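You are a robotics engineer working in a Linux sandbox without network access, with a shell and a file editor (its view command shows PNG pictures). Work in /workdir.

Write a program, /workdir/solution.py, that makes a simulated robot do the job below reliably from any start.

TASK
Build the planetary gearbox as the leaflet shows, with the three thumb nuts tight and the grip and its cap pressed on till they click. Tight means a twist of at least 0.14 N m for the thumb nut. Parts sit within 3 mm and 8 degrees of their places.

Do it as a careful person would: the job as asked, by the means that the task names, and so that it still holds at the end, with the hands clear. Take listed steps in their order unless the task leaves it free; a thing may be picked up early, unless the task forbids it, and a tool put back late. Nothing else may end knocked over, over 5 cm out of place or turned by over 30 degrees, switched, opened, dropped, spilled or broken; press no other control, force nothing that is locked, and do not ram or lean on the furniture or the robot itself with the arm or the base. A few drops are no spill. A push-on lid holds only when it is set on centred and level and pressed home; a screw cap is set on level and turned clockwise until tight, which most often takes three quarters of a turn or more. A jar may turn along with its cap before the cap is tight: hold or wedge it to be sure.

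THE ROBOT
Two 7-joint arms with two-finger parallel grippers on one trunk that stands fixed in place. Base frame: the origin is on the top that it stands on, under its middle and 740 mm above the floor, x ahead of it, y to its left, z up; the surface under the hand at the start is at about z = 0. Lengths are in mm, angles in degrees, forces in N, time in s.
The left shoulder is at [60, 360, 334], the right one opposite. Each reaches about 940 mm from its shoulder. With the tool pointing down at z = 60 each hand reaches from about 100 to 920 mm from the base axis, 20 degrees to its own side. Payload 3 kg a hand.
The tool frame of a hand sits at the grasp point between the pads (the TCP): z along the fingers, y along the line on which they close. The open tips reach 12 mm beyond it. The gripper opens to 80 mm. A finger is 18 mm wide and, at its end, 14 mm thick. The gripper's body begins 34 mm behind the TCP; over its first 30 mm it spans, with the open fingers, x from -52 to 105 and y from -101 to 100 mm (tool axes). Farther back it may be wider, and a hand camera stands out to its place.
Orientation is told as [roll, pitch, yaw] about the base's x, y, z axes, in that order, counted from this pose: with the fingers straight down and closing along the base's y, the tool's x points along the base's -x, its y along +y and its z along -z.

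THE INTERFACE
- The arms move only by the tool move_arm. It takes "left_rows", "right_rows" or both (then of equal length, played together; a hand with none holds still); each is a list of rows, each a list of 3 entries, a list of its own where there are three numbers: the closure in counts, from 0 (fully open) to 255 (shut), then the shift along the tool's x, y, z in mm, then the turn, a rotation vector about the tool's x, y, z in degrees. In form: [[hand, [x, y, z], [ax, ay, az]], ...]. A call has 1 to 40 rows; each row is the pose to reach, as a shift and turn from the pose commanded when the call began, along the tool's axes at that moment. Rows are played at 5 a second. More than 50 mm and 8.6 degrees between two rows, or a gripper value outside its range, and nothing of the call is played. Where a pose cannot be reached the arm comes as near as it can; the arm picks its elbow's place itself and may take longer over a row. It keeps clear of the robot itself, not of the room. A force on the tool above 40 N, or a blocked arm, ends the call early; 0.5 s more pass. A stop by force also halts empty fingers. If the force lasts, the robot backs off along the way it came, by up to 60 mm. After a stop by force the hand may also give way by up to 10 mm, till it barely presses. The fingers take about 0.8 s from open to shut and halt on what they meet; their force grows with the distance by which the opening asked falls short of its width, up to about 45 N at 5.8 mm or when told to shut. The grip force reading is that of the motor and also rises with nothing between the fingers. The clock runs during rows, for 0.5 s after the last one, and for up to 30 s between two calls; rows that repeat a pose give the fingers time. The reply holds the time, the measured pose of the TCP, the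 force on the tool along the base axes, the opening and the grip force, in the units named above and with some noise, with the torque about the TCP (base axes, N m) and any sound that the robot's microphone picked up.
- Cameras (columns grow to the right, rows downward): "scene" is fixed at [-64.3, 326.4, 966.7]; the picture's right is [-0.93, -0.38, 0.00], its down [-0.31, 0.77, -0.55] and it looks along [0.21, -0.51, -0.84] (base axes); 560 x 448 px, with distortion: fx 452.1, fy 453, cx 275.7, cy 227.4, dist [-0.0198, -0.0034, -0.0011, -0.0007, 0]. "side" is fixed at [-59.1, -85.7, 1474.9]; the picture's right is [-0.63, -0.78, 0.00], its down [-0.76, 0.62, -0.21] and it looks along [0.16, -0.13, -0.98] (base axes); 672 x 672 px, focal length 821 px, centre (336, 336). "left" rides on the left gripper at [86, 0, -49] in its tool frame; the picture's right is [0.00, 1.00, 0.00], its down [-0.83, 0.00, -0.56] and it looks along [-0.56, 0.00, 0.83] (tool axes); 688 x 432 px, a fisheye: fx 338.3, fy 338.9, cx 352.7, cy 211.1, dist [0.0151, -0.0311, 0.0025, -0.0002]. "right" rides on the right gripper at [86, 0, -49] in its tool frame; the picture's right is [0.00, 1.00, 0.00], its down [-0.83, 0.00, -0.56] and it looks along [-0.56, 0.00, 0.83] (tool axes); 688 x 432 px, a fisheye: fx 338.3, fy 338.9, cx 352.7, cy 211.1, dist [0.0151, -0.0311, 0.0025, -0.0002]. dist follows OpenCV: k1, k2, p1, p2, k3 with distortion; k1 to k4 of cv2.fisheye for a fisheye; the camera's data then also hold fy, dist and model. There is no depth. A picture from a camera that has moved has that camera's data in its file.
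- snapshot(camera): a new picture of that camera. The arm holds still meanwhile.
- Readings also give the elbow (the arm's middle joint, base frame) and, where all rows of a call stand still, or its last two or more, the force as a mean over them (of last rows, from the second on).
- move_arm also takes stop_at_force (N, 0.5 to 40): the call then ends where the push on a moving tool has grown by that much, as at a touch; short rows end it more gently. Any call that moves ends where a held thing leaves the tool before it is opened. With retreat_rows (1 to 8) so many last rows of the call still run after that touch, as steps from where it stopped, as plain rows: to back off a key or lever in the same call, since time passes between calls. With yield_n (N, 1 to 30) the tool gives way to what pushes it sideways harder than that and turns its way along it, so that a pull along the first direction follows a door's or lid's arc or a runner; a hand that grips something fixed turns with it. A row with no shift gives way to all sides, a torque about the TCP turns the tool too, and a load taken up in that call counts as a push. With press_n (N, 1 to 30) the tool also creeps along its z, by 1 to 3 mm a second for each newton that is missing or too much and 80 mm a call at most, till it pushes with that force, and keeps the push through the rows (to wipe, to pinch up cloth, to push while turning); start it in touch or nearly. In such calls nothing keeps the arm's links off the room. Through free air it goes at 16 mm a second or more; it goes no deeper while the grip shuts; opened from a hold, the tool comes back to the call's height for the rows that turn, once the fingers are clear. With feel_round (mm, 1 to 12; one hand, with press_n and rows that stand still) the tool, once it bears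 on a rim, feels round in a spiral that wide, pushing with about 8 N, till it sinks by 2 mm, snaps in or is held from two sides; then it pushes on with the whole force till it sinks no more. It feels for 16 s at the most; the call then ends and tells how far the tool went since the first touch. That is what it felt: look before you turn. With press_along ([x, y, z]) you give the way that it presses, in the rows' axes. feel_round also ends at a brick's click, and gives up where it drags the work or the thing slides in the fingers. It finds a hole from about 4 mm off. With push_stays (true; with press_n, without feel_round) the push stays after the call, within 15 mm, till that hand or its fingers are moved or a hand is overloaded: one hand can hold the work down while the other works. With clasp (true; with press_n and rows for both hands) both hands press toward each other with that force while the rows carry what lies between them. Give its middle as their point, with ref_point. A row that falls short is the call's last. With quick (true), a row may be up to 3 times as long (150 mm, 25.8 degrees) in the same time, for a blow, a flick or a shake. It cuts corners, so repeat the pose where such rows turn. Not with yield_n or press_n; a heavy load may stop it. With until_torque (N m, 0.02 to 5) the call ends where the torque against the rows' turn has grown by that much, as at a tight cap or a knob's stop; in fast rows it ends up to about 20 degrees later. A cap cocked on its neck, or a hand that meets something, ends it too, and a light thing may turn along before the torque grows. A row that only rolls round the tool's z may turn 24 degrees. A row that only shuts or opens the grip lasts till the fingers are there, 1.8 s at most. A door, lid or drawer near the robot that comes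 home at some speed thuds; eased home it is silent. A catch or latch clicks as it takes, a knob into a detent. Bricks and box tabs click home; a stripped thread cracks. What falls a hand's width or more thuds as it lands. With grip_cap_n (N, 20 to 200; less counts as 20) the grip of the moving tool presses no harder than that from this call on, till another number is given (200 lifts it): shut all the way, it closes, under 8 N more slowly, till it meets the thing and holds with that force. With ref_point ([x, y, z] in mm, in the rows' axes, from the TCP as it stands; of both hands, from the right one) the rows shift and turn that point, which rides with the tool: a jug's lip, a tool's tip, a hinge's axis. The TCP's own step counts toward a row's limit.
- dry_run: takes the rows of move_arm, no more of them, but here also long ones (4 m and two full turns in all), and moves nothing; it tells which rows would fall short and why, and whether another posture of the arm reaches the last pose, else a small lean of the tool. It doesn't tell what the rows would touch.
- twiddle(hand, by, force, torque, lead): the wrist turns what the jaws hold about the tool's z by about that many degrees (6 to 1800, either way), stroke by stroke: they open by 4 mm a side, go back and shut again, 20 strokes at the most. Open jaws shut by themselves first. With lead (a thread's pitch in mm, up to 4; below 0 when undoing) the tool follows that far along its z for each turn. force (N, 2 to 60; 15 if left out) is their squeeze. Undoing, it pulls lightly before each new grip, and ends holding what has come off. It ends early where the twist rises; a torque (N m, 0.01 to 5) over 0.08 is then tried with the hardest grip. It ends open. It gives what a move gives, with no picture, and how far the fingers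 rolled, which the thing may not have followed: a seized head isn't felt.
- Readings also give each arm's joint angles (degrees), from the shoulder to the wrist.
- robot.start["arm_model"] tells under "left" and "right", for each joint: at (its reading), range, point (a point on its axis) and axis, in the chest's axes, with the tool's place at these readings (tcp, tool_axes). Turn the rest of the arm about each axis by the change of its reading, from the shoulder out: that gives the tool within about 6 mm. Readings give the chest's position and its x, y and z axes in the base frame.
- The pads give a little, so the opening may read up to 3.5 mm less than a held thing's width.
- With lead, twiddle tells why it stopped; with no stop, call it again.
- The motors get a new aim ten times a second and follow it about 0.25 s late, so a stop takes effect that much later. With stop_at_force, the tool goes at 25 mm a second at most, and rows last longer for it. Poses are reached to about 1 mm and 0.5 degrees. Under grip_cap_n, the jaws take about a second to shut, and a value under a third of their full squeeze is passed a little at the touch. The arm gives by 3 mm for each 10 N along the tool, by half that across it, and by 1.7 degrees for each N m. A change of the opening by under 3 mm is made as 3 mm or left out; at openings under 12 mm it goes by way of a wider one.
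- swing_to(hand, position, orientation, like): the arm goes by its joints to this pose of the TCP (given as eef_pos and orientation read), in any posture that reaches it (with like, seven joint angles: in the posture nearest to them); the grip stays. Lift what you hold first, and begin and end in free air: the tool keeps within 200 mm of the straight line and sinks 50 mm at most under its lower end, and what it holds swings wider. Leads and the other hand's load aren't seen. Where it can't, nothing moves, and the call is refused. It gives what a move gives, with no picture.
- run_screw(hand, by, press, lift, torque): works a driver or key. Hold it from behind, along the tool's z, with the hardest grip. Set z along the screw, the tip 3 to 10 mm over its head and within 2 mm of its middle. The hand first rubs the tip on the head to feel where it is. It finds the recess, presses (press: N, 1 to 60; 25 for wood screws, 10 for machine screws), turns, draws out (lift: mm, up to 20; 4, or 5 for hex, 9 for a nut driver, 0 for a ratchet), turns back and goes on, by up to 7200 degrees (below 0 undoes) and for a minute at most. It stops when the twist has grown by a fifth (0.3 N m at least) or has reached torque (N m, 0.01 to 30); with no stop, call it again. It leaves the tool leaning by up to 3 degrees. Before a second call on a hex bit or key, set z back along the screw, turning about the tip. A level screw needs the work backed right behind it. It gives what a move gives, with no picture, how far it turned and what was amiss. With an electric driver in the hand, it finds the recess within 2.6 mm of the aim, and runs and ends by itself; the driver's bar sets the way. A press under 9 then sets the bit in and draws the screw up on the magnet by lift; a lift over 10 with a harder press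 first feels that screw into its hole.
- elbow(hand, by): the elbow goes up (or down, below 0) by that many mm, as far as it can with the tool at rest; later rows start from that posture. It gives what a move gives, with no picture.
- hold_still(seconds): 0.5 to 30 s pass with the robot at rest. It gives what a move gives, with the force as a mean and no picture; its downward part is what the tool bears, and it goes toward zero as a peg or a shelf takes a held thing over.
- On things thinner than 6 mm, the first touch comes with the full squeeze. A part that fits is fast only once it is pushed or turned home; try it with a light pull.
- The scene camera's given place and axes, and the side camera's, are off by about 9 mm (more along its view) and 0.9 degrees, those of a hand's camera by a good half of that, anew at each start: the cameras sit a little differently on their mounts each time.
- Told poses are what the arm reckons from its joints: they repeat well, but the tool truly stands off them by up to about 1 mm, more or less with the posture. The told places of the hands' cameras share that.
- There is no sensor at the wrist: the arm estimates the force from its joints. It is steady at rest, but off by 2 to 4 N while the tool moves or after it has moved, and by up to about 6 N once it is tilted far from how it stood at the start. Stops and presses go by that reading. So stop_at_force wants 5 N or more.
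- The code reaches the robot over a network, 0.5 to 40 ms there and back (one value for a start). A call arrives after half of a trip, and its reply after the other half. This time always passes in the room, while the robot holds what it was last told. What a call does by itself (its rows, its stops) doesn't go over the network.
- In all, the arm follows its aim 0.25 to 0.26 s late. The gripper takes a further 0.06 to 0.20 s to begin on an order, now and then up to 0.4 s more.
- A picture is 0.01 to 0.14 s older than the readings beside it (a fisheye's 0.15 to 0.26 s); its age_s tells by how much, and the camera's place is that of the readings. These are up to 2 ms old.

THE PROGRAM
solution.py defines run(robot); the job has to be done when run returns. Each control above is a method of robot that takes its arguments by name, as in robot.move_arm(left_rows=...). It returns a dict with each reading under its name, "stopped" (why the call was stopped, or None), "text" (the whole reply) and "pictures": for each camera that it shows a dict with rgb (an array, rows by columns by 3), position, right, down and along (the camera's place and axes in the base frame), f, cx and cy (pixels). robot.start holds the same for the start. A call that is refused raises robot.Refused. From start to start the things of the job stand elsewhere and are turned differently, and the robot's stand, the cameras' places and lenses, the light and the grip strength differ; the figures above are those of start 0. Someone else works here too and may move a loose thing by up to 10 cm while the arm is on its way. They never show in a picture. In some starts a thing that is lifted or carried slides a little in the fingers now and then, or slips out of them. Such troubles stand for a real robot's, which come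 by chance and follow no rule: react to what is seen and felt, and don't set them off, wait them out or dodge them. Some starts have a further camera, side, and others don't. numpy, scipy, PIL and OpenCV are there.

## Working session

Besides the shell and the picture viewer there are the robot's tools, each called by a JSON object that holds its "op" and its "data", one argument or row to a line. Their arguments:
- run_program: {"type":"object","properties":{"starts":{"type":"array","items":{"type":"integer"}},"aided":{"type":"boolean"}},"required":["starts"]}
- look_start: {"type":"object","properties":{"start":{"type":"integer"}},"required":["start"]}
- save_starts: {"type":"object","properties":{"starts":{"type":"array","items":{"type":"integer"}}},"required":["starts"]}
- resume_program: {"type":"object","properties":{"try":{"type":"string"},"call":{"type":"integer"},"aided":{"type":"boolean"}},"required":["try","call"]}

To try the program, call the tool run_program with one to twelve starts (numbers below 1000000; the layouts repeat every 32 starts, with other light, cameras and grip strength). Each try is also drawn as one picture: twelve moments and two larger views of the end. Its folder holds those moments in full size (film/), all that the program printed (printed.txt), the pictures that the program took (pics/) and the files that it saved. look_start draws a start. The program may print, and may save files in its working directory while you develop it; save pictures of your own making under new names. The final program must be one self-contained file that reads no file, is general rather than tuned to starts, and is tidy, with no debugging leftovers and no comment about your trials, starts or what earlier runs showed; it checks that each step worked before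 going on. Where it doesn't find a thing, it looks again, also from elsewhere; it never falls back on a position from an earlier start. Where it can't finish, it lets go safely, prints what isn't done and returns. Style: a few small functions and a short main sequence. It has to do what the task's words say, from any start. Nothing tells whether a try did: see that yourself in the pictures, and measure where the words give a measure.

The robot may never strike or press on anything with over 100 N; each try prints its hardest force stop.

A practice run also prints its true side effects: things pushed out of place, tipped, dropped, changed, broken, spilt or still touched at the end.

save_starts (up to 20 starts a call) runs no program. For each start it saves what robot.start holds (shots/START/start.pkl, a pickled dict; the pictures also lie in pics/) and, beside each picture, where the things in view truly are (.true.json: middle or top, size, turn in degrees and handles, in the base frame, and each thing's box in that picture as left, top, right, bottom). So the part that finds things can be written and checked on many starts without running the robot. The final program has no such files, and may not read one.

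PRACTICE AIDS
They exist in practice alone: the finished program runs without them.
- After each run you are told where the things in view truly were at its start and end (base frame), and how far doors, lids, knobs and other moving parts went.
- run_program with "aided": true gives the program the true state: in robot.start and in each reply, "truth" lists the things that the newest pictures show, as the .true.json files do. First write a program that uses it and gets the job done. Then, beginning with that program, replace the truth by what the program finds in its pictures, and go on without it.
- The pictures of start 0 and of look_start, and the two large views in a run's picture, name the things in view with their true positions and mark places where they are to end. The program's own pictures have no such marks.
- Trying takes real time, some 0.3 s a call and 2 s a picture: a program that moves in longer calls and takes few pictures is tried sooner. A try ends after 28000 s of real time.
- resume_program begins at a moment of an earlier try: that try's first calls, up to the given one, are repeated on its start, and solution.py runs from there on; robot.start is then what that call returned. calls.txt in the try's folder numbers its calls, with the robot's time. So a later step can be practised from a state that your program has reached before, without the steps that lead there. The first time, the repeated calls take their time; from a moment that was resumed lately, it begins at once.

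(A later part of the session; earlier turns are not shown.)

```bash
cd /workdir/dev; cat s1_basics.py s2_room.py s2b_parts.py
```

```text
"""Builds the planetary gearbox of the leaflet with two arms and their hand cameras.

Lengths are in mm and angles in degrees; a pose is a 4 x 4 matrix in the base frame.
"""
import contextlib
import copy
from dataclasses import dataclass

import cv2
import numpy as np
from scipy import ndimage
from scipy.optimize import least_squares
from scipy.spatial.transform import Rotation

UP = np.array([0.0, 0.0, 1.0])


class Trouble(Exception):
    """A step did not work out; it may be tried again."""


def frame(position=(0, 0, 0), rotvec=(0, 0, 0)):
    result = np.eye(4)
    result[:3, :3] = Rotation.from_rotvec(rotvec, degrees=True).as_matrix()
    result[:3, 3] = position
    return result


def tool_pose(position, yaw=0.0, pitch=0.0, roll=0.0):
    """The tool's pose for an orientation as the robot tells it."""
    result = frame(position)
    result[:3, :3] = Rotation.from_euler("xyz", [roll, pitch, yaw], degrees=True).as_matrix() * [-1, 1, -1]
    return result


MOUNT = np.array([[0, -0.8269, -0.5623, 86], [1, 0, 0, 0], [0, -0.5623, 0.8269, -49], [0, 0, 0, 1]])


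def viewing_pose(eye, target, yaw):
    """The tool's pose that has its camera at the eye, looking at the target, turned by about that yaw."""
    along = np.subtract(target, eye) / length(np.subtract(target, eye))
    down = np.cross(along, polar(1, yaw + 90))
    down /= length(down)
    camera = frame(eye)
    camera[:3, :3] = np.transpose([np.cross(down, along), down, along])
    return camera @ np.linalg.inv(MOUNT)


def carry(pose, points):
    return np.asarray(points, float) @ pose[:3, :3].T + pose[:3, 3]


def polar(radius, angle, height=0.0):
    radius, angle, height = np.broadcast_arrays(radius, np.radians(angle), height)
    return np.stack([radius * np.cos(angle), radius * np.sin(angle), height], -1)


def bearing_of(vector):
    return np.degrees(np.arctan2(vector[..., 1], vector[..., 0]))


def wrap(angle, period=360.0):
    return (angle + period / 2) % period - period / 2


def length(vectors):
    return np.linalg.norm(vectors, axis=-1)


# ---------------------------------------------------------------- what the arms must keep clear of

def chain(start, end, radius, count):
    """Balls (x, y, z, radius) in a row."""
    return np.c_[np.linspace(start, end, count), np.full(count, radius)]


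def placed(balls, poses):
    """The balls as each of the poses carries them: an array [pose, ball, 4]."""
    centres = balls[:, :3] @ poses[:, :3, :3].transpose(0, 2, 1) + poses[:, None, :3, 3]
    return np.concatenate([centres, np.broadcast_to(balls[:, 3:], centres.shape[:2] + (1,))], -1)


def ball_gaps(balls, others):
    """For each ball, the gap to the nearest of the others."""
    squares = (balls[..., :3] ** 2).sum(-1)[..., None] + (others[:, :3] ** 2).sum(-1) \
        - 2 * balls[..., :3] @ others[:, :3].T
    return (np.sqrt(np.maximum(squares, 0)) - others[:, 3]).min(-1) - balls[..., 3]


def drum_gaps(balls, drums):
    """For each ball, the gap to the nearest of some upright drums (x, y, radius, height)."""
    beside = length(balls[..., None, :2] - drums[:, :2]) - drums[:, 2]
    above = balls[..., None, 2] - drums[:, 3]
    outside = np.hypot(np.maximum(beside, 0), np.maximum(above, 0))
    return (outside + np.minimum(np.maximum(beside, above), 0)).min(-1) - balls[..., 3]


def box_gaps(balls, low, high):
    beyond = np.maximum(low - balls[..., :3], balls[..., :3] - high)
    return length(np.maximum(beyond, 0)) + np.minimum(beyond.max(-1), 0) - balls[..., 3]


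MAST = chain((0, 0, 70), (-170, 0, 1000), 26, 36)
MAST_PLATE = np.array([[-95, -26, 103], [78, 26, 115]])
MAST_FOOT = [(-3, 0, 51, 53), (-3, 0, 40, 100)]
LEAFLET_SLOPE = np.array([-0.9, 0.0, 0.436])
LEAFLET_HEIGHT, LEAFLET_WIDTH = 265, 420
BACK_WALL, CLUTTER_FROM, CLUTTER_HEIGHT = 790, 620, 75

# Gaps are told in threes: to the furniture, to what stands on the table, and to the zones that the robot keeps out of.
LEAST_GAPS, AMPLE_GAPS, TRAVEL_GAPS = np.array([[0, 0, -5], [20, 9, 25], [35, 18, 18]])[..., None]


class Room:
    """The walls, the clutter along the table's far edge, the leaflet, the robot's fixed parts and what lies about."""

    def __init__(self, shoulders):
        self.wall = 650.0
        self.leaflet, self.leaflet_reach = frame((430, 0, 0)), 600.0
        self.drums = np.zeros((1, 4))
        self.feet, self.zones = np.array(MAST_FOOT), MAST
        for x, y, _ in shoulders:
            inward = y - 6 * np.sign(y)
            self.feet = np.vstack([self.feet, (x, y, 74, 60), (x, y, 64, 140), (x - 70, y, 96, 25), (x - 55, y, 80, 100)])
            self.zones = np.vstack([self.zones, chain((x + 8, inward, 80), (x - 66, inward, 38), 95, 4),
                                    chain((x, y, 132), (x, y, 300), 72, 5)])

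    def leaflet_gaps(self, points):
        depth, aside, height = np.moveaxis(carry(np.linalg.inv(self.leaflet), points), -1, 0)
        return np.maximum.reduce([LEAFLET_SLOPE[0] * depth + LEAFLET_SLOPE[2] * height,
                                  height - LEAFLET_HEIGHT, abs(aside) - self.leaflet_reach])

    def furniture_gaps(self, balls):
        x, y, z, radius = np.moveaxis(balls, -1, 0)
        clutter = np.maximum(CLUTTER_FROM - x, z - CLUTTER_HEIGHT)
        return np.minimum.reduce([BACK_WALL - x, self.wall - y, self.leaflet_gaps(balls[..., :3]), clutter]) - radius

    def table_gaps(self, balls):
        return np.minimum.reduce([3 * (balls[..., 2] - balls[..., 3]), box_gaps(balls, *MAST_PLATE),
                                  drum_gaps(balls, np.vstack([self.drums, self.feet]))])


# ---------------------------------------------------------------- the parts, as sets of convex solids

def block(x, y, z):
    return np.array(np.meshgrid(x, y, z), float).reshape(3, -1).T


def drum(*rims, at=(0, 0, 0)):
    """A round solid through these rims (radius, height)."""
    return np.vstack([polar(radius, np.arange(0, 360, 10), height) for radius, height in rims]) + at


def around(count, *solids):
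    return [carry(frame(rotvec=360 * k / count * UP), solid) for k in range(count) for solid in solids]


def hoop(inner, outer, heights, count):
    return around(count, np.vstack([polar(r, np.array([-180, 0, 180]) / count, z) for r in (inner, outer) for z in heights]))


def tooth(*sections):
    """A gear's tooth through these sections (radius, half its width), from root to tip; both its ends are ridged."""
    flanks = [block([radius], (-half, half), (2.3, 11.6)) for radius, half in sections]
    return np.vstack(flanks + [block([sections[0][0], sections[1][0]], [0], (0, 14.2))])


@dataclass(eq=False)
class Kind:
    name: str
    hue: str
    solids: list
    radius: float
    height: float
    waist: float           # the height at which it shows widest from above
    blob: tuple            # the inner and outer radius of its colour there
    holds: tuple = ()      # the tool's poses for holding it, in its own frame
    width: float = 0       # what the fingers span then
    period: float = 15     # it looks the same when turned by this
    trials: int = 1        # how many turns to try within the period; 1 for what is round
    rests: tuple = (0,)    # the heights at which its underside may lie
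    drums: tuple = ()      # upright drums (x, y, radius, height) that enclose it

    def __post_init__(self):
        self.drums = self.drums or [(0, 0, self.radius, self.height)]

    def fills(self, opening):
        return self.width - 4.5 < opening < self.width + 2


def from_above(*heights):
    return [tool_pose(height * UP) for height in heights]


GEAR = [drum((17, 0), (17, 14))] + around(12, tooth((16, 3.2), (21.2, 2.2), (23.8, 0.7)))
LUG = carry(frame(rotvec=45 * UP), block((80, 103.7), (-9.8, 9.8), (1, 4)))
LOBE = np.vstack([block([21], (-6.3, 6.3), (15.3, 26.4)), block([23.9], (-2.4, 2.4), (15.3, 26.4))])
SPOKE = drum((11.1, 18), (11.1, 26), at=(42, 0, 0)), drum((6.6, 0), (6.6, 18), at=(42, 0, 0)), block((0, 42), (-7.3, 7.3), (18, 26))

PLATE = Kind("base plate", "black", [drum((85.5, 1), (85.5, 14.7))], 86, 15, 12, (0, 85))
BASE = Kind("base", "black", PLATE.solids + around(4, LUG), 104, 60, 12, (0, 85))
BEARING = Kind("bearing", "pink", hoop(6.1, 9.1, [7], 18), 11, 7, 7, (5, 9), from_above(8.5, 14), 22, rests=(15, 0))
SUN = Kind("sun gear", "yellow", GEAR + [drum((8.9, 14), (8.9, 32.5)), drum((5.9, 32), (5.9, 43.7), (4.9, 44.7))],
           24, 45, 9, (0, 20), from_above(28), 18, period=30, trials=6, drums=[(0, 0, 24, 14), (0, 0, 9, 45)])
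PLANET = Kind("planet gear", "teal", GEAR + [drum((12.9, 14), (12.9, 23.8))], 24, 24, 11, (0, 20), from_above(27.5), 26, period=30, trials=6,
              drums=[(0, 0, 24, 14), (0, 0, 13, 24)])
RING = Kind("ring gear", "orange", hoop(67, 77, (0, 14.7), 36) + around(36, tooth((68, 4.5), (63.4, 2.7), (60.5, 1.2))),
            77, 15, 10, (64, 77), [tool_pose(polar(68.7, 5, 18), yaw) for yaw in (95, -85)], 16.7, period=10, trials=5,
            drums=[(x, y, 10, 15) for x, y, _ in polar(68.5, np.arange(0, 360, 10))])
BRIDGE = Kind("bridge", "white", [drum((17.1, 18), (17.1, 26))] + around(3, *SPOKE),
              53, 26, 25, (10, 17), [tool_pose((24.7, 0, 30.5), yaw) for yaw in (0, 180)], 14.6, period=120, trials=20,
              drums=[(0, 0, 17, 26)] + [(x, y, 11, 26) for r in (24, 42) for x, y, _ in polar(r, [0, 120, 240])])
NUT = Kind("thumb nut", "yellow", [drum((12.3, 4), (12.3, 13.4)), drum((7, 0), (7, 4))], 12.5, 14, 9, (0, 12), from_above(15.5), 24.6)
GRIP = Kind("grip", "red", [drum((23.1, 15.3), (23.1, 26.4)), drum((10, 0), (10, 16)), drum((6, 26), (6, 35))] + around(12, LOBE),
            24, 35, 22, (0, 23), from_above(28.5), 47.8, period=30, trials=6, drums=[(0, 0, 24, 27), (0, 0, 6, 35)])
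CAP = Kind("cap", "black", [drum((10.9, 0), (10.9, 10.9), (7.4, 14.4))], 11, 15, 8, (0, 11), from_above(15.5), 22)
COUNTS = {RING: 1, BRIDGE: 1, GRIP: 1, SUN: 1, PLANET: 3, BEARING: 4, NUT: 3, CAP: 1}


@dataclass(eq=False)
class Part:
    kind: Kind
    pose: np.ndarray
    score: float = 1.0
    distance: float = 0.0  # from which it was seen

    @property
    def place(self):
        return self.pose[:2, 3]

    def balls(self):
        balls = [(x, y, z, radius) for x, y, radius, height in self.kind.drums
                 for z in (0.6 * radius, max(height - radius, 0.6 * radius))]
        return placed(np.array(balls), self.pose[None])[0]


@dataclass(eq=False)
class Seat:
    kind: Kind
    pose: np.ndarray       # in the base's frame
    entry: float           # the height of the part's underside where it first meets something
    short: float = 0       # lowering ends this much above its place

    @property
    def release(self):
        return frame(self.short * UP) @ self.pose

    @property
    def lift(self):
        """From there up to where it is clear of the posts and all else."""
        return max(self.entry, 60) + 16 - self.release[2, 3]


POSTS = polar(42, [0, 120, 240])
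SEATS = ([Seat(BEARING, frame(14.5 * UP), 22, 3.5)] + [Seat(BEARING, frame(post + 14.5 * UP), 60, 6.5) for post in POSTS]
         + [Seat(SUN, frame(13.7 * UP), 22)] + [Seat(PLANET, frame(post + 13.7 * UP, 15 * UP), 60) for post in POSTS]
         + [Seat(RING, frame(12 * UP), 28), Seat(BRIDGE, frame(21 * UP), 60)]
         + [Seat(NUT, frame(post + 47.3 * UP), 60, 7.2) for post in POSTS]
         + [Seat(GRIP, frame(48 * UP), 59, 1.3), Seat(CAP, frame(74.8 * UP), 83, 1.3)])
```

```bash
cd /workdir/dev; cat s3_arm.py s4_sight.py
```

```text
# ---------------------------------------------------------------- one arm

HAND = np.vstack([chain((0, -77, -59), (0, 77, -59), 25, 7), chain((0, -75, -78), (0, 75, -78), 27, 5),
                  chain((-36, -8, -54), (-36, 8, -54), 18, 2), chain((-36, 0, -80), (0, 0, -115), 22, 2),
                  chain((40, 0, -85), (72, 0, -62), 10, 3), (91, 0, -54, 19), chain((0, 0, -245), (0, 0, -135), 47, 4)])
HAND_ZONE = np.vstack([HAND, chain((0, -69, -42), (0, 69, -42), 32, 7)])  # the hand as the robot itself reckons it
NO_LOAD = np.zeros((0, 4))
PARKED = np.array([0, -25, 0, 95, 0, 110, 0], float)
EASY = np.array([0, 10, 0, 130, 0, 40, 0], float)
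POSTURES = [(swivel, 15 + 0.4 * abs(swivel), -swivel, 130, 0, 45) for swivel in (0, 25, -25, 55, -55, 85, -85)] \
    + [(10, 20, 0, 158, 148, 0), (-10, 20, 0, 158, -148, 0)]  # these two turn the wrist over, to reach near the arm's foot
LIFT = 70


def fingers(opening):
    pads = [chain((x, side * (opening / 2 + 7), 5), (x, side * (opening / 2 + 7), -8), 7, 2)
            for x in (-3, 3) for side in (-1, 1)]
    knees = [chain((0, side * (opening / 2 + 13), -19), (0, side * (opening / 2 + 17), -29), 11, 2) for side in (-1, 1)]
    return np.vstack(pads + knees)


class Kinematics:
    """The joints of one arm, and balls round its links."""

    def __init__(self, start, side):
        model, chest = start["arm_model"][side], np.array(start["chest position"])
        self.zero = np.array(model["at"])
        self.low, self.high = np.array(model["range"]).T
        self.points = point = np.array(model["point"]) + chest
        self.axes = axis = np.array(model["axis"]) / length(np.array(model["axis"]))[:, None]
        self.tool = frame(np.array(model["tcp"]) + chest)
        self.tool[:3, :3] = Rotation.from_matrix(np.transpose(model["tool_axes"])).as_matrix()
        self.shoulder = point[0]
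        forearm = axis[4] * np.sign(axis[4] @ (point[3] - point[4]))
        self.body = {0: chain(point[0] - 68 * axis[1], point[0] + 68 * axis[1], 60, 3),
                     1: chain(0.6 * point[0] + 0.4 * point[2], 0.15 * point[0] + 0.85 * point[2], 58, 3),
                     2: chain(point[3] - 55 * axis[3], point[3] + 55 * axis[3], 57, 3),
                     4: np.vstack([chain(point[4] + 300 * forearm, point[4] + 200 * forearm, 57, 3),
                                   chain(point[4] + 140 * forearm + 60 * axis[5], point[4] + 75 * axis[5], 48, 4),
                                   (*point[4], 50)])}

    def motions(self, postures):
        """How each link is carried away from the model's posture: an array [posture, joint, 4, 4]."""
        angles = np.radians(np.atleast_2d(postures) - self.zero)[..., None, None]
        cross = np.cross(np.eye(3), self.axes[:, None])
        turns = np.eye(3) + np.sin(angles) * cross + (1 - np.cos(angles)) * (cross @ cross)
        result = np.zeros(turns.shape[:2] + (4, 4))
        result[..., :3, :3] = turns
        result[..., :3, 3] = self.points - np.einsum("njab,jb->nja", turns, self.points)
        result[..., 3, 3] = 1
        for joint in range(1, 7):
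            result[:, joint] = result[:, joint - 1] @ result[:, joint]
        return result

    def tools(self, postures):
        return self.motions(postures)[:, 6] @ self.tool

    def links(self, postures):
        """Three balls each round the shoulder, upper arm and elbow, then those of the forearm: [posture, ball, 4]."""
        motions = self.motions(postures)
        return np.concatenate([placed(balls, motions[:, joint]) for joint, balls in self.body.items()], 1)

    def slack(self, postures):
        return np.minimum(postures - self.low, self.high - postures)

    def strain(self, postures):
        """Grows near the joints' limits and in twisted postures."""
        cramped = np.maximum([20, 20, 20, 14, 20, 25, 30] - self.slack(postures), 0) / 9
        return (cramped ** 2).sum(1) + (((postures - EASY) / [200, 120, 70, 400, 60, 200, 150]) ** 2).sum(1)

    def seeds(self, goal):
        """Postures of several kinds that point the arm toward the goal."""
        heading, yaw = self.axes[0, 2] * bearing_of(np.array([goal[:3, 3] - self.shoulder, -goal[:3, 0]]))
        return [[heading + first, *middle, wrap(heading + first + middle[1] - middle[3] - yaw + 45) - 45]
                for first, *middle in POSTURES]

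    def solve(self, goals, seeds):
        """Postures near the seeds for these tool poses, and whether each gets there."""
        postures = np.array(seeds, float)
        for _ in range(30):
            motions = self.motions(postures)
            tools = motions[:, 6] @ self.tool
            turn = Rotation.from_matrix(goals[:, :3, :3] @ tools[:, :3, :3].transpose(0, 2, 1)).as_rotvec()
            miss = np.c_[goals[:, :3, 3] - tools[:, :3, 3], 200 * turn]
            axes = np.einsum("njab,jb->nja", motions[..., :3, :3], self.axes)
            points = np.einsum("njab,jb->nja", motions[..., :3, :3], self.points) + motions[..., :3, 3]
            rates = np.concatenate([np.cross(axes, tools[:, None, :3, 3] - points), 200 * axes], -1)
            rates *= np.where(self.slack(postures) < 2.01, 0.2, 1.0)[..., None]
            normal = rates.transpose(0, 2, 1) @ rates + 30 * np.eye(6)
            step = np.degrees(rates @ np.linalg.solve(normal, miss[..., None]))[..., 0]
            step *= np.minimum(1, 25 / (np.abs(step).max(1, keepdims=True) + 1e-9))
            postures = np.clip(postures + step, self.low + 2, self.high - 2)
        return postures, length(miss) < 0.3


class Arm(Kinematics):
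    """Plans and makes the moves of one arm."""

    def __init__(self, robot, side, room):
        super().__init__(robot.start, side)
        self.robot, self.side, self.room = robot, side, room
        self.other = None
        self.reading = robot.start
        self.aim, self.closure = self.pose, 0      # what was last commanded
        self.hover = self.pose[2, 3]               # the height at which the last swing ended
        self.held = None                           # the part in the fingers, placed in the tool's frame
        self.mount, self.base = MOUNT, None        # the camera on the hand, and the base as this arm reckons it
        self.shunned, self.sounds = [], ""         # postures that did not work out, and what was heard
        self.random = np.random.default_rng(0)

    # ---- readings

    def sensed(self, name):
        return np.array(self.reading[f"{self.side}_{name}"], float)

    @property
    def posture(self):
        return self.sensed("joint angles")

    @property
    def opening(self):
        return float(self.sensed("grip_width"))

    @property
    def pose(self):
        return tool_pose(self.sensed("eef_pos"), *self.sensed("orientation")[::-1])

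    @property
    def is_parked(self):
        return np.abs(self.posture - PARKED).max() < 10

    # ---- planning

    def hand_gaps(self, tools, opening, load=NO_LOAD):
        """The hand's three least gaps at each of these poses."""
        balls = placed(np.vstack([HAND, fingers(opening), load]), tools)
        return np.array([self.room.furniture_gaps(balls).min(1), self.room.table_gaps(balls).min(1),
                         ball_gaps(placed(HAND_ZONE, tools), self.room.zones).min(1)])

    def gaps(self, postures, opening, other_posture=PARKED, load=NO_LOAD):
        """The whole arm's three least gaps in each of these postures."""
        tools, links = self.tools(postures), self.links(postures)
        balls = np.concatenate([links, placed(HAND, tools)], 1)
        other = np.vstack([self.other.links(other_posture)[0], placed(HAND, self.other.tools(other_posture))[0]])
        own = length(balls[:, 14:, None, :3] - links[:, None, :6, :3]) - balls[:, 14:, None, 3] - links[:, None, :6, 3]
        robot = [ball_gaps(balls, other).min(1) - 14, ball_gaps(links[:, 6:], self.room.zones).min(1), own.min((1, 2))]
        return np.minimum(self.hand_gaps(tools, opening, load), [
            self.room.furniture_gaps(links).min(1), self.room.table_gaps(links[:, 6:]).min(1), np.min(robot, 0)])

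    def options(self, goals, opening=80, lift=0, costs=0.0):
        """Ways to stand at the goals while the other arm is parked, the best first:
        (cost, number of the goal, posture that much above it)."""
        goals, costs = np.array(goals), np.broadcast_to(costs, len(goals))
        numbers = np.flatnonzero((self.hand_gaps(goals, opening) > LEAST_GAPS).all(0))
        if not len(numbers):
            return []
        seeds = np.concatenate([self.seeds(goal) for goal in goals[numbers]])
        numbers = np.repeat(numbers, len(POSTURES))
        postures, reached = self.solve(goals[numbers], seeds)
        if not reached.any():
            return []
        numbers, postures = numbers[reached], postures[reached]
        above, fine = self.solve(frame(lift * UP) @ goals[numbers], postures)
        gaps = np.min([self.gaps(postures + share * (above - postures), opening) for share in (0, 0.5, 1)], 0)
        fine &= (gaps > LEAST_GAPS).all(0)
        for shunned in self.shunned:
            fine &= np.abs(above - shunned).max(1) > 8
        cost = costs[numbers] + np.maximum(self.strain(postures), self.strain(above)) \
            + 7 * (np.maximum(1 - gaps / AMPLE_GAPS, 0) ** 2).sum(0) + length(above - self.posture) / 300
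        return [(cost[k], numbers[k], above[k]) for k in np.argsort(cost) if fine[k]]

    def is_free(self, start, end):
        """Whether the straight way of the joints is clear; near its ends it may be as tight as they are."""
        postures = np.linspace(start, end, int(np.abs(end - start).max() / 3) + 3)
        gaps = self.gaps(postures, self.opening, self.other.posture, self.held.balls() if self.held else NO_LOAD)
        tips = self.tools(postures)[:, :3, 3]
        need = np.minimum(*(gaps[:, [k]] - 2 + 0.1 * length(tips - tips[k]) for k in (0, -1)))
        return (gaps >= np.minimum(need, TRAVEL_GAPS)).all()

    def route(self, end):
        """Postures to go through on a clear way to the given one."""
        start = self.posture
        if self.is_free(start, end):
            return [end]
        for spread in np.linspace(0, 1, 200):
            raised = [posture + (PARKED - posture) * [0, 1, 1, 1, 1, 1, 0] * self.random.uniform(0.03, 0.1 + spread)
                      + self.random.normal(0, 30 * spread, 7) for posture in (start, end)]
            first, second = np.clip(raised, self.low + 5, self.high - 5)
            for way in ([(first + second) / 2, end], [first, second, end]):
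                if all(self.is_free(a, b) for a, b in zip([start] + way, way)):
                    return way
        raise Trouble(f"the {self.side} arm has no clear way")

    # ---- moves

    def call(self, control, **arguments):
        """Runs one of the robot's controls; returns why it stopped early, if it did."""
        self.reading = getattr(self.robot, control)(**arguments)
        self.sounds += self.reading.get("heard") or ""
        return self.reading["stopped"]

    def rows(self, poses):
        changes = np.linalg.inv(self.aim) @ np.array(poses)
        turns = Rotation.from_matrix(changes[:, :3, :3]).as_rotvec(degrees=True)
        rows = [[self.closure, change[:3, 3].tolist(), turn.tolist()] for change, turn in zip(changes, turns)]
        return {f"{self.side}_rows": rows}

    def poses_to(self, goal, step):
        change = np.linalg.inv(self.aim) @ goal
        shift, turn = change[:3, 3], Rotation.from_matrix(change[:3, :3]).as_rotvec(degrees=True)
        count = int(min(max(length(shift) / step, length(turn) / 8), 39)) + 1
        return [self.aim @ frame(share * shift, share * turn) for share in np.arange(1, count + 1) / count]

    def follow(self, poses, **options):
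        stopped = self.call("move_arm", **self.rows(poses), **options)
        self.aim = self.pose if stopped else poses[-1]
        return stopped

    def check_arrival(self):
        """Raises Trouble if the last move was stopped or fell short."""
        if self.reading["stopped"] or np.abs((self.pose - self.aim) * [60, 60, 60, 1]).max() > 4:
            self.aim = self.pose
            raise Trouble(self.reading["stopped"] or f"the {self.side} arm fell short")

    def go(self, goal, step=40.0, **options):
        """Goes straight to a pose, in rows of that length."""
        self.follow(self.poses_to(goal, step), **options)
        self.check_arrival()

    def retreat(self):
        """Goes straight up to the height from which it came down."""
        if self.aim[2, 3] < self.hover - 3:
            self.go(frame((self.hover - self.aim[2, 3]) * UP) @ self.aim, 25)

    def feel(self, goal, step, force):
        """Goes toward a pose till it meets something; returns whether it did."""
        stopped = self.follow(self.poses_to(goal, step), stop_at_force=force)
        if self.held and not self.held.kind.fills(self.opening):
            raise Trouble(f"the {self.held.kind.name} has left the fingers")
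        return bool(stopped)

    def can_reach(self, goal):
        return "fall short" not in self.robot.dry_run(**self.rows(self.poses_to(goal, 15)))["text"]

    def hop(self, posture):
        """Goes to a near posture by the joints or, where the robot refuses that, by rows along the same way."""
        goal = self.tools(posture)[0]
        angles = Rotation.from_matrix(goal[:3, :3] * [-1, 1, -1]).as_euler("xyz", degrees=True)
        try:
            self.call("swing_to", hand=self.side, position=goal[:3, 3].tolist(), orientation=angles.tolist(),
                      like=posture.tolist())
            self.aim = goal
        except self.robot.Refused:
            poses = self.tools(np.linspace(self.posture, posture, 41)[1:])
            if "fall short" in self.robot.dry_run(**self.rows(poses))["text"]:
                raise Trouble(f"the {self.side} arm can't take that way") from None
            self.follow(poses)
        self.hover = self.pose[2, 3]
        self.check_arrival()

    def swing(self, end):
        """Goes to a posture through free air, with the other arm parked."""
        if not self.other.is_parked and end is not PARKED:
            self.other.swing(PARKED)
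        for stop in self.route(end):
            start = self.posture
            for posture in np.linspace(start, stop, int(np.abs(stop - start).max() / 70) + 2)[1:]:
                self.hop(posture)

    def try_above(self, goal, posture):
        """Swings to a posture above a goal; tells whether it got there and could go on down."""
        try:
            self.swing(posture)
            if self.can_reach(goal):
                return True
        except Trouble:
            if self.reading["stopped"]:
                raise
        self.shunned.append(posture)
        return False

    def go_above(self, goals, opening=80, lift=0, costs=0.0):
        """Swings to the handiest of these poses, or that much above it, and returns its number."""
        for _ in range(6):
            for _, number, posture in self.options(goals, opening, lift, costs)[:1]:
                if self.try_above(goals[number], posture):
                    return number
        raise Trouble(f"the {self.side} arm can't get there")

    def grip(self, opening):
        self.closure = int(round(255 * (1 - opening / 80)))
        self.follow([self.aim] * 3)

    def let_go(self, opening):
        self.held = None
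        self.grip(opening)
        self.retreat()

    def look(self):
        self.call("hold_still", seconds=0.5)
        picture = self.robot.snapshot(camera=self.side)["pictures"][self.side]
        return View(picture, self.pose, self.mount, self.opening)


# ---------------------------------------------------------------- pictures

def ramp(values, none, full):
    return np.clip((values - none) / (full - none), 0, 1)


HUES = {  # how much a pixel looks like each colour, from its redness, blueness and brightness against the wood's
    "teal": lambda red, blue, light: ramp(red, -0.25, -0.75),
    "red": lambda red, blue, light: ramp(red, 0.1, 0.5) * ramp(blue + 0.4 * red, -0.05, 0.1),
    "pink": lambda red, blue, light: ramp(red, -0.14, 0.16) * ramp(blue, 0.1, 0.2),
    "yellow": lambda red, blue, light: ramp(blue, -0.1, -0.45) * ramp(red + 0.25 * blue, 0.2, 0.1),
    "orange": lambda red, blue, light: ramp(red, 0.1, 0.35) * ramp(blue + 0.4 * red, 0.15, 0.0),
    "white": lambda red, blue, light: ramp(blue, 0.06, 0.2) * ramp(abs(red + 0.14), 0.25, 0.15) * ramp(light, 0.4, 0.55),
    "steel": lambda red, blue, light: ramp(light, 0.35, 0.75) * ramp(blue, 0.05, 0.15),
    "black": lambda red, blue, light: ramp(light - np.clip(blue, 0, 0.25), 0.55, 0.3) * ramp(abs(red + 0.05), 0.4, 0.3),
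}


def pick(image, pixels):
    """An image's values at these places (column, row); zero outside it."""
    places = pixels.reshape(-1, pixels.shape[-2], 2).astype(np.float32)
    return cv2.remap(image, places, None, cv2.INTER_LINEAR).reshape(pixels.shape[:-1] + image.shape[2:])


def hand_solids(opening):
    """The fingers and the gripper's body, as its camera sees them."""
    half = opening / 2
    knee = block((-11, 11), (half + 11, half + 27), [-27])
    finger = [block((-10, 10), (half - 1, half + 15), (-11, 11)),
              np.vstack([block((-10, 10), (half + 2, half + 15), [-9]), knee]),
              np.vstack([knee, block((-13, 13), (half + 5, half + 30), [-38])])]
    body = [block((-20, 20), (y, y + 25), (-60, -34)) for y in range(-100, 100, 25)]
    return finger + [solid * [1, -1, 1] for solid in finger] + body


class View:
    """A picture from a hand camera, with the tool's pose and the camera's mount."""

    def __init__(self, picture, tool, mount, opening):
        self.tool, self.mount = tool, mount
        self.focus = np.array([picture["f"], picture["fy"]])
        self.centre = np.array([picture["cx"], picture["cy"]])
        self.lens = np.r_[picture["dist"][::-1], 1]
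        self.rgb = cv2.GaussianBlur(picture["rgb"].astype(np.float32), (0, 0), 0.7) + 4
        green = self.rgb[..., 1]
        red, blue = np.log(self.rgb[..., 0] / green), np.log(self.rgb[..., 2] / green)
        self.wood = (abs(red - 0.24) < 0.16) & (abs(blue + 0.42) < 0.25)
        wood = ndimage.binary_erosion(self.wood & (green > 50), iterations=3)
        if wood.sum() < 500:
            raise Trouble("the picture does not show the table")
        self.tones = red - np.median(red[wood]), blue - np.median(blue[wood]), green / np.median(green[wood])
        self.hues = {}
        rows, columns = np.indices(green.shape)
        in_lens = np.hypot(columns - self.centre[0], rows - self.centre[1]) < 1.02 * self.focus[0]
        self.clear = (in_lens * (1 - self.cover(hand_solids(opening), tool))).astype(np.float32)

    def hue(self, name):
        if name not in self.hues:
            self.hues[name] = HUES[name](*self.tones).astype(np.float32) * self.clear
        return self.hues[name]

    def without(self, parts):
        """The same view, less what these parts fill."""
        view = copy.copy(self)
        view.hues = {}
        for part in parts:
            view.clear = view.clear * (1 - cv2.dilate(self.cover(part.kind.solids, part.pose), np.ones((5, 5))))
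        return view

    def wood_round(self, place, radius):
        """Whether bare table shows round a place."""
        return pick(self.wood.astype(np.float32), self.project(place + polar(radius, np.arange(0, 360, 15)))).mean() > 0.5

    def project(self, points, nudge=np.eye(4)):
        local = carry(np.linalg.inv(self.tool @ self.mount @ nudge), points)
        aside = length(local[..., :2]) + 1e-9
        angle = np.minimum(np.arctan2(aside, local[..., 2]), 1.5)
        return local[..., :2] * (angle * np.polyval(self.lens, angle ** 2) / aside)[..., None] * self.focus + self.centre

    def cover(self, solids, pose):
        """The pixels that these convex solids fill."""
        image = np.zeros(self.rgb.shape[:2], np.uint8)
        for solid in solids:
            corners = np.round(16 * self.project(carry(pose, solid))).astype(np.int32)
            cv2.fillConvexPoly(image, cv2.convexHull(corners), 1, shift=4)
        return image


def contrast(inside, margin):
    """A filter that takes the mean round a shape from the mean in it."""
    band = cv2.dilate(inside, cv2.getStructuringElement(cv2.MORPH_ELLIPSE, (2 * margin + 1,) * 2)) - inside
    return (inside / max(inside.sum(), 1) - band / max(band.sum(), 1)).astype(np.float32)


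def spots(view, kind, grid):
    """Places on a level grid where the picture may show such a part, the likeliest first."""
    step = length(grid[1, 0] - grid[0, 0])
    plan = pick(view.hue(kind.hue), view.project(grid + kind.waist * UP))
    size = int(kind.radius / step) + 6
    inside = np.zeros((2 * size + 1,) * 2, np.uint8)
    cv2.circle(inside, (size, size), round(kind.blob[1] / step), 1, -1)
    if kind.blob[0]:
        cv2.circle(inside, (size, size), int(kind.blob[0] / step), 0, -1)
    score = cv2.filter2D(plan, -1, contrast(inside, 4), borderType=cv2.BORDER_CONSTANT)
    peaks = (score == ndimage.maximum_filter(score, int(kind.radius / step) + 3)) & (score > 0.12)
    return grid[peaks][np.argsort(-score[peaks])]


def align(view, kind, pose, reach):
    """Slides the model by up to that many mm, and turns it, till it covers its colour best: (contrast, pose)."""
    middle = carry(pose, kind.waist * UP)
    rates = (view.project(middle + np.eye(3)[:2]) - view.project(middle)).T
    pad = int(reach * length(rates).max()) + 2
    image = cv2.copyMakeBorder(view.hue(kind.hue) + 0.3 * (1 - view.clear), *[pad] * 4, cv2.BORDER_CONSTANT, value=0.3)
    best = (-1, pose)
    for yaw in np.linspace(0, kind.period, kind.trials, endpoint=False):
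        turned = pose @ frame(rotvec=yaw * UP)
        template = contrast(view.cover(kind.solids, turned), 3)
        x, y, width, height = cv2.boundingRect((template != 0).astype(np.uint8))
        if width:
            scores = cv2.matchTemplate(image[y:y + height + 2 * pad, x:x + width + 2 * pad],
                                       template[y:y + height, x:x + width], cv2.TM_CCORR)
            _, score, _, place = cv2.minMaxLoc(scores)
            shift = np.linalg.lstsq(rates, np.subtract(place, pad), rcond=0.05)[0]
            best = max(best, (score, frame([*shift, 0]) @ turned), key=lambda found: found[0])
    return best


def outline(view, solids, pose):
    """Points on the silhouette of convex solids, in their own frame, and the way out of it in the picture."""
    points, normals = [], []
    for solid in solids:
        corners = view.project(carry(pose, solid))
        order = cv2.convexHull(corners.astype(np.float32), returnPoints=False)[:, 0]
        sides = corners[np.roll(order, -1)] - corners[order]
        ends = np.r_[0, np.cumsum(length(sides))]
        side, share = np.divmod(np.interp(np.arange(0, ends[-1], 2), ends, np.arange(len(ends))), 1)
        side = side.astype(int) % len(order)
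        points.append(solid[order[side]] * (1 - share[:, None]) + solid[np.roll(order, -1)[side]] * share[:, None])
        normals.append(sides[side, ::-1] * [1, -1] / length(sides[side])[:, None])
    points, normals = np.vstack(points), np.vstack(normals)
    beyond = view.project(carry(pose, points))[:, None] + normals[:, None] * [[2], [3.5]]
    outer = pick(view.cover(solids, pose).astype(np.float32), beyond).max(1) < 0.6
    return points[outer], normals[outer]


def find_edges(view, kind, pose, reach):
    """The points of the model's outline near which its colour ends, with those edges and their normals.

    Also counts the points that are in sight and those that lie right on an edge.
    """
    points, normals = outline(view, kind.solids, pose)
    if not len(points):
        return points, normals, normals, np.zeros(2)
    pixels = view.project(carry(pose, points))
    steps = np.arange(-reach - 2, reach + 2.1, 0.5)
    probes = pixels[:, None] + steps[:, None] * normals[:, None]
    likeness, colour, clear = (pick(image, probes) for image in (view.hue(kind.hue), view.rgb, view.clear))
    clear = np.minimum(clear[:, :-8], clear[:, 8:]) > 0.9
    fall = (likeness[:, :-8] - likeness[:, 8:]) * clear
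    slope = length(colour[:, 3:-5] - colour[:, 5:-3]) * ramp(fall, 0.1, 0.6) * (1 - 0.5 * (steps[4:-4] / reach) ** 2)
    best = slope.argmax(1)
    weights = (slope * (abs(np.arange(slope.shape[1]) - best[:, None]) < 3)) ** 3 + 1e-12
    offsets = weights @ steps[4:-4] / weights.sum(1)
    seen = clear[:, clear.shape[1] // 2]
    good = seen & (fall[np.arange(len(best)), best] > 0.25)
    counts = np.array([seen.sum(), (good & (abs(offsets) < 1.3)).sum()])
    return points[good], (pixels + offsets[:, None] * normals)[good], normals[good], counts


def fit(views, kind, pose, slack, reaches=(5, 3, 2), pivot=None, mount_slack=None):
    """Moves the model till its outline lies on the pictures' edges; returns the pose and the share that does.

    The slack tells how freely it shifts and turns in the pivot's axes; with mount_slack the camera's mount gives too.
    """
    pivot = pose if pivot is None else pivot
    slack = np.r_[slack, np.zeros(6) if mount_slack is None else mount_slack]
    free, change = slack > 0, np.zeros(12)

    def moved(values):
        change[free] = values
        return pivot @ frame(change[:3], change[3:6]) @ np.linalg.inv(pivot) @ pose, frame(change[6:9], change[9:])

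    def misses(values):
        trial, nudge = moved(values)
        return np.concatenate([((view.project(carry(trial, points), np.linalg.inv(nudged) @ nudge) - edges) * normals).sum(1)
                               for view, (points, edges, normals, _) in zip(views, found)] + [values / slack[free]])

    current, nudged = moved(change[free])
    for reach in reaches:
        found = [find_edges(view, kind, current, reach) for view in views]
        current, nudge = moved(least_squares(misses, change[free], loss="soft_l1", f_scale=0.5, max_nfev=8).x)
        for view in views:
            view.mount = view.mount @ np.linalg.inv(nudged) @ nudge
        nudged = nudge
    counts = np.array([find_edges(view, kind, current, 2)[3] for view in views])
    return current, counts[:, 1] / np.maximum(counts[:, 0], 25)


def table_grid(centre, half_depth, half_width):
    x, y = np.meshgrid(np.arange(-half_depth, half_depth, 2.0), np.arange(-half_width, half_width, 2.0), indexing="ij")
    return np.stack([x + centre[0], y + centre[1], 0 * x], -1)


def locate(view, kind, guess, reach=8.0, rise=0.0):
    """The upright part near this guess, with a score from 0 to 1."""
    strength, pose = align(view, kind, guess, reach)
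    if strength < 0.2:
        return Part(kind, pose, 0.0)
    pose, shares = fit([view], kind, pose, [10, 10, rise, 0, 0, 5 * (kind.trials > 1)], (4, 2))
    return Part(kind, pose, shares[0] * min(1.0, 0.35 + strength))


def find_leaflet(views):
    """The pose of the leaflet's front edge, where white paper begins over its whole width; None if it doesn't show."""
    best = (0.45, None)
    for yaw in np.arange(-10, 11):
        pose = frame((520, 0, 0), yaw * UP)
        grid = carry(pose, table_grid((0, 0), 140, 560))
        pixels = [view.project(grid) for view in views]
        white = sum(pick(view.hue("white"), at) for view, at in zip(views, pixels))
        seen = sum(pick(view.clear, at) for view, at in zip(views, pixels))
        strips = cv2.blur(white / np.maximum(seen, 0.5), (LEAFLET_WIDTH // 2, 3))
        _, score, _, (column, row) = cv2.minMaxLoc(strips[4:] - strips[:-4])
        if score > best[0]:
            best = (score, frame(grid[row + 2, column], yaw * UP))
    return best[1]
```

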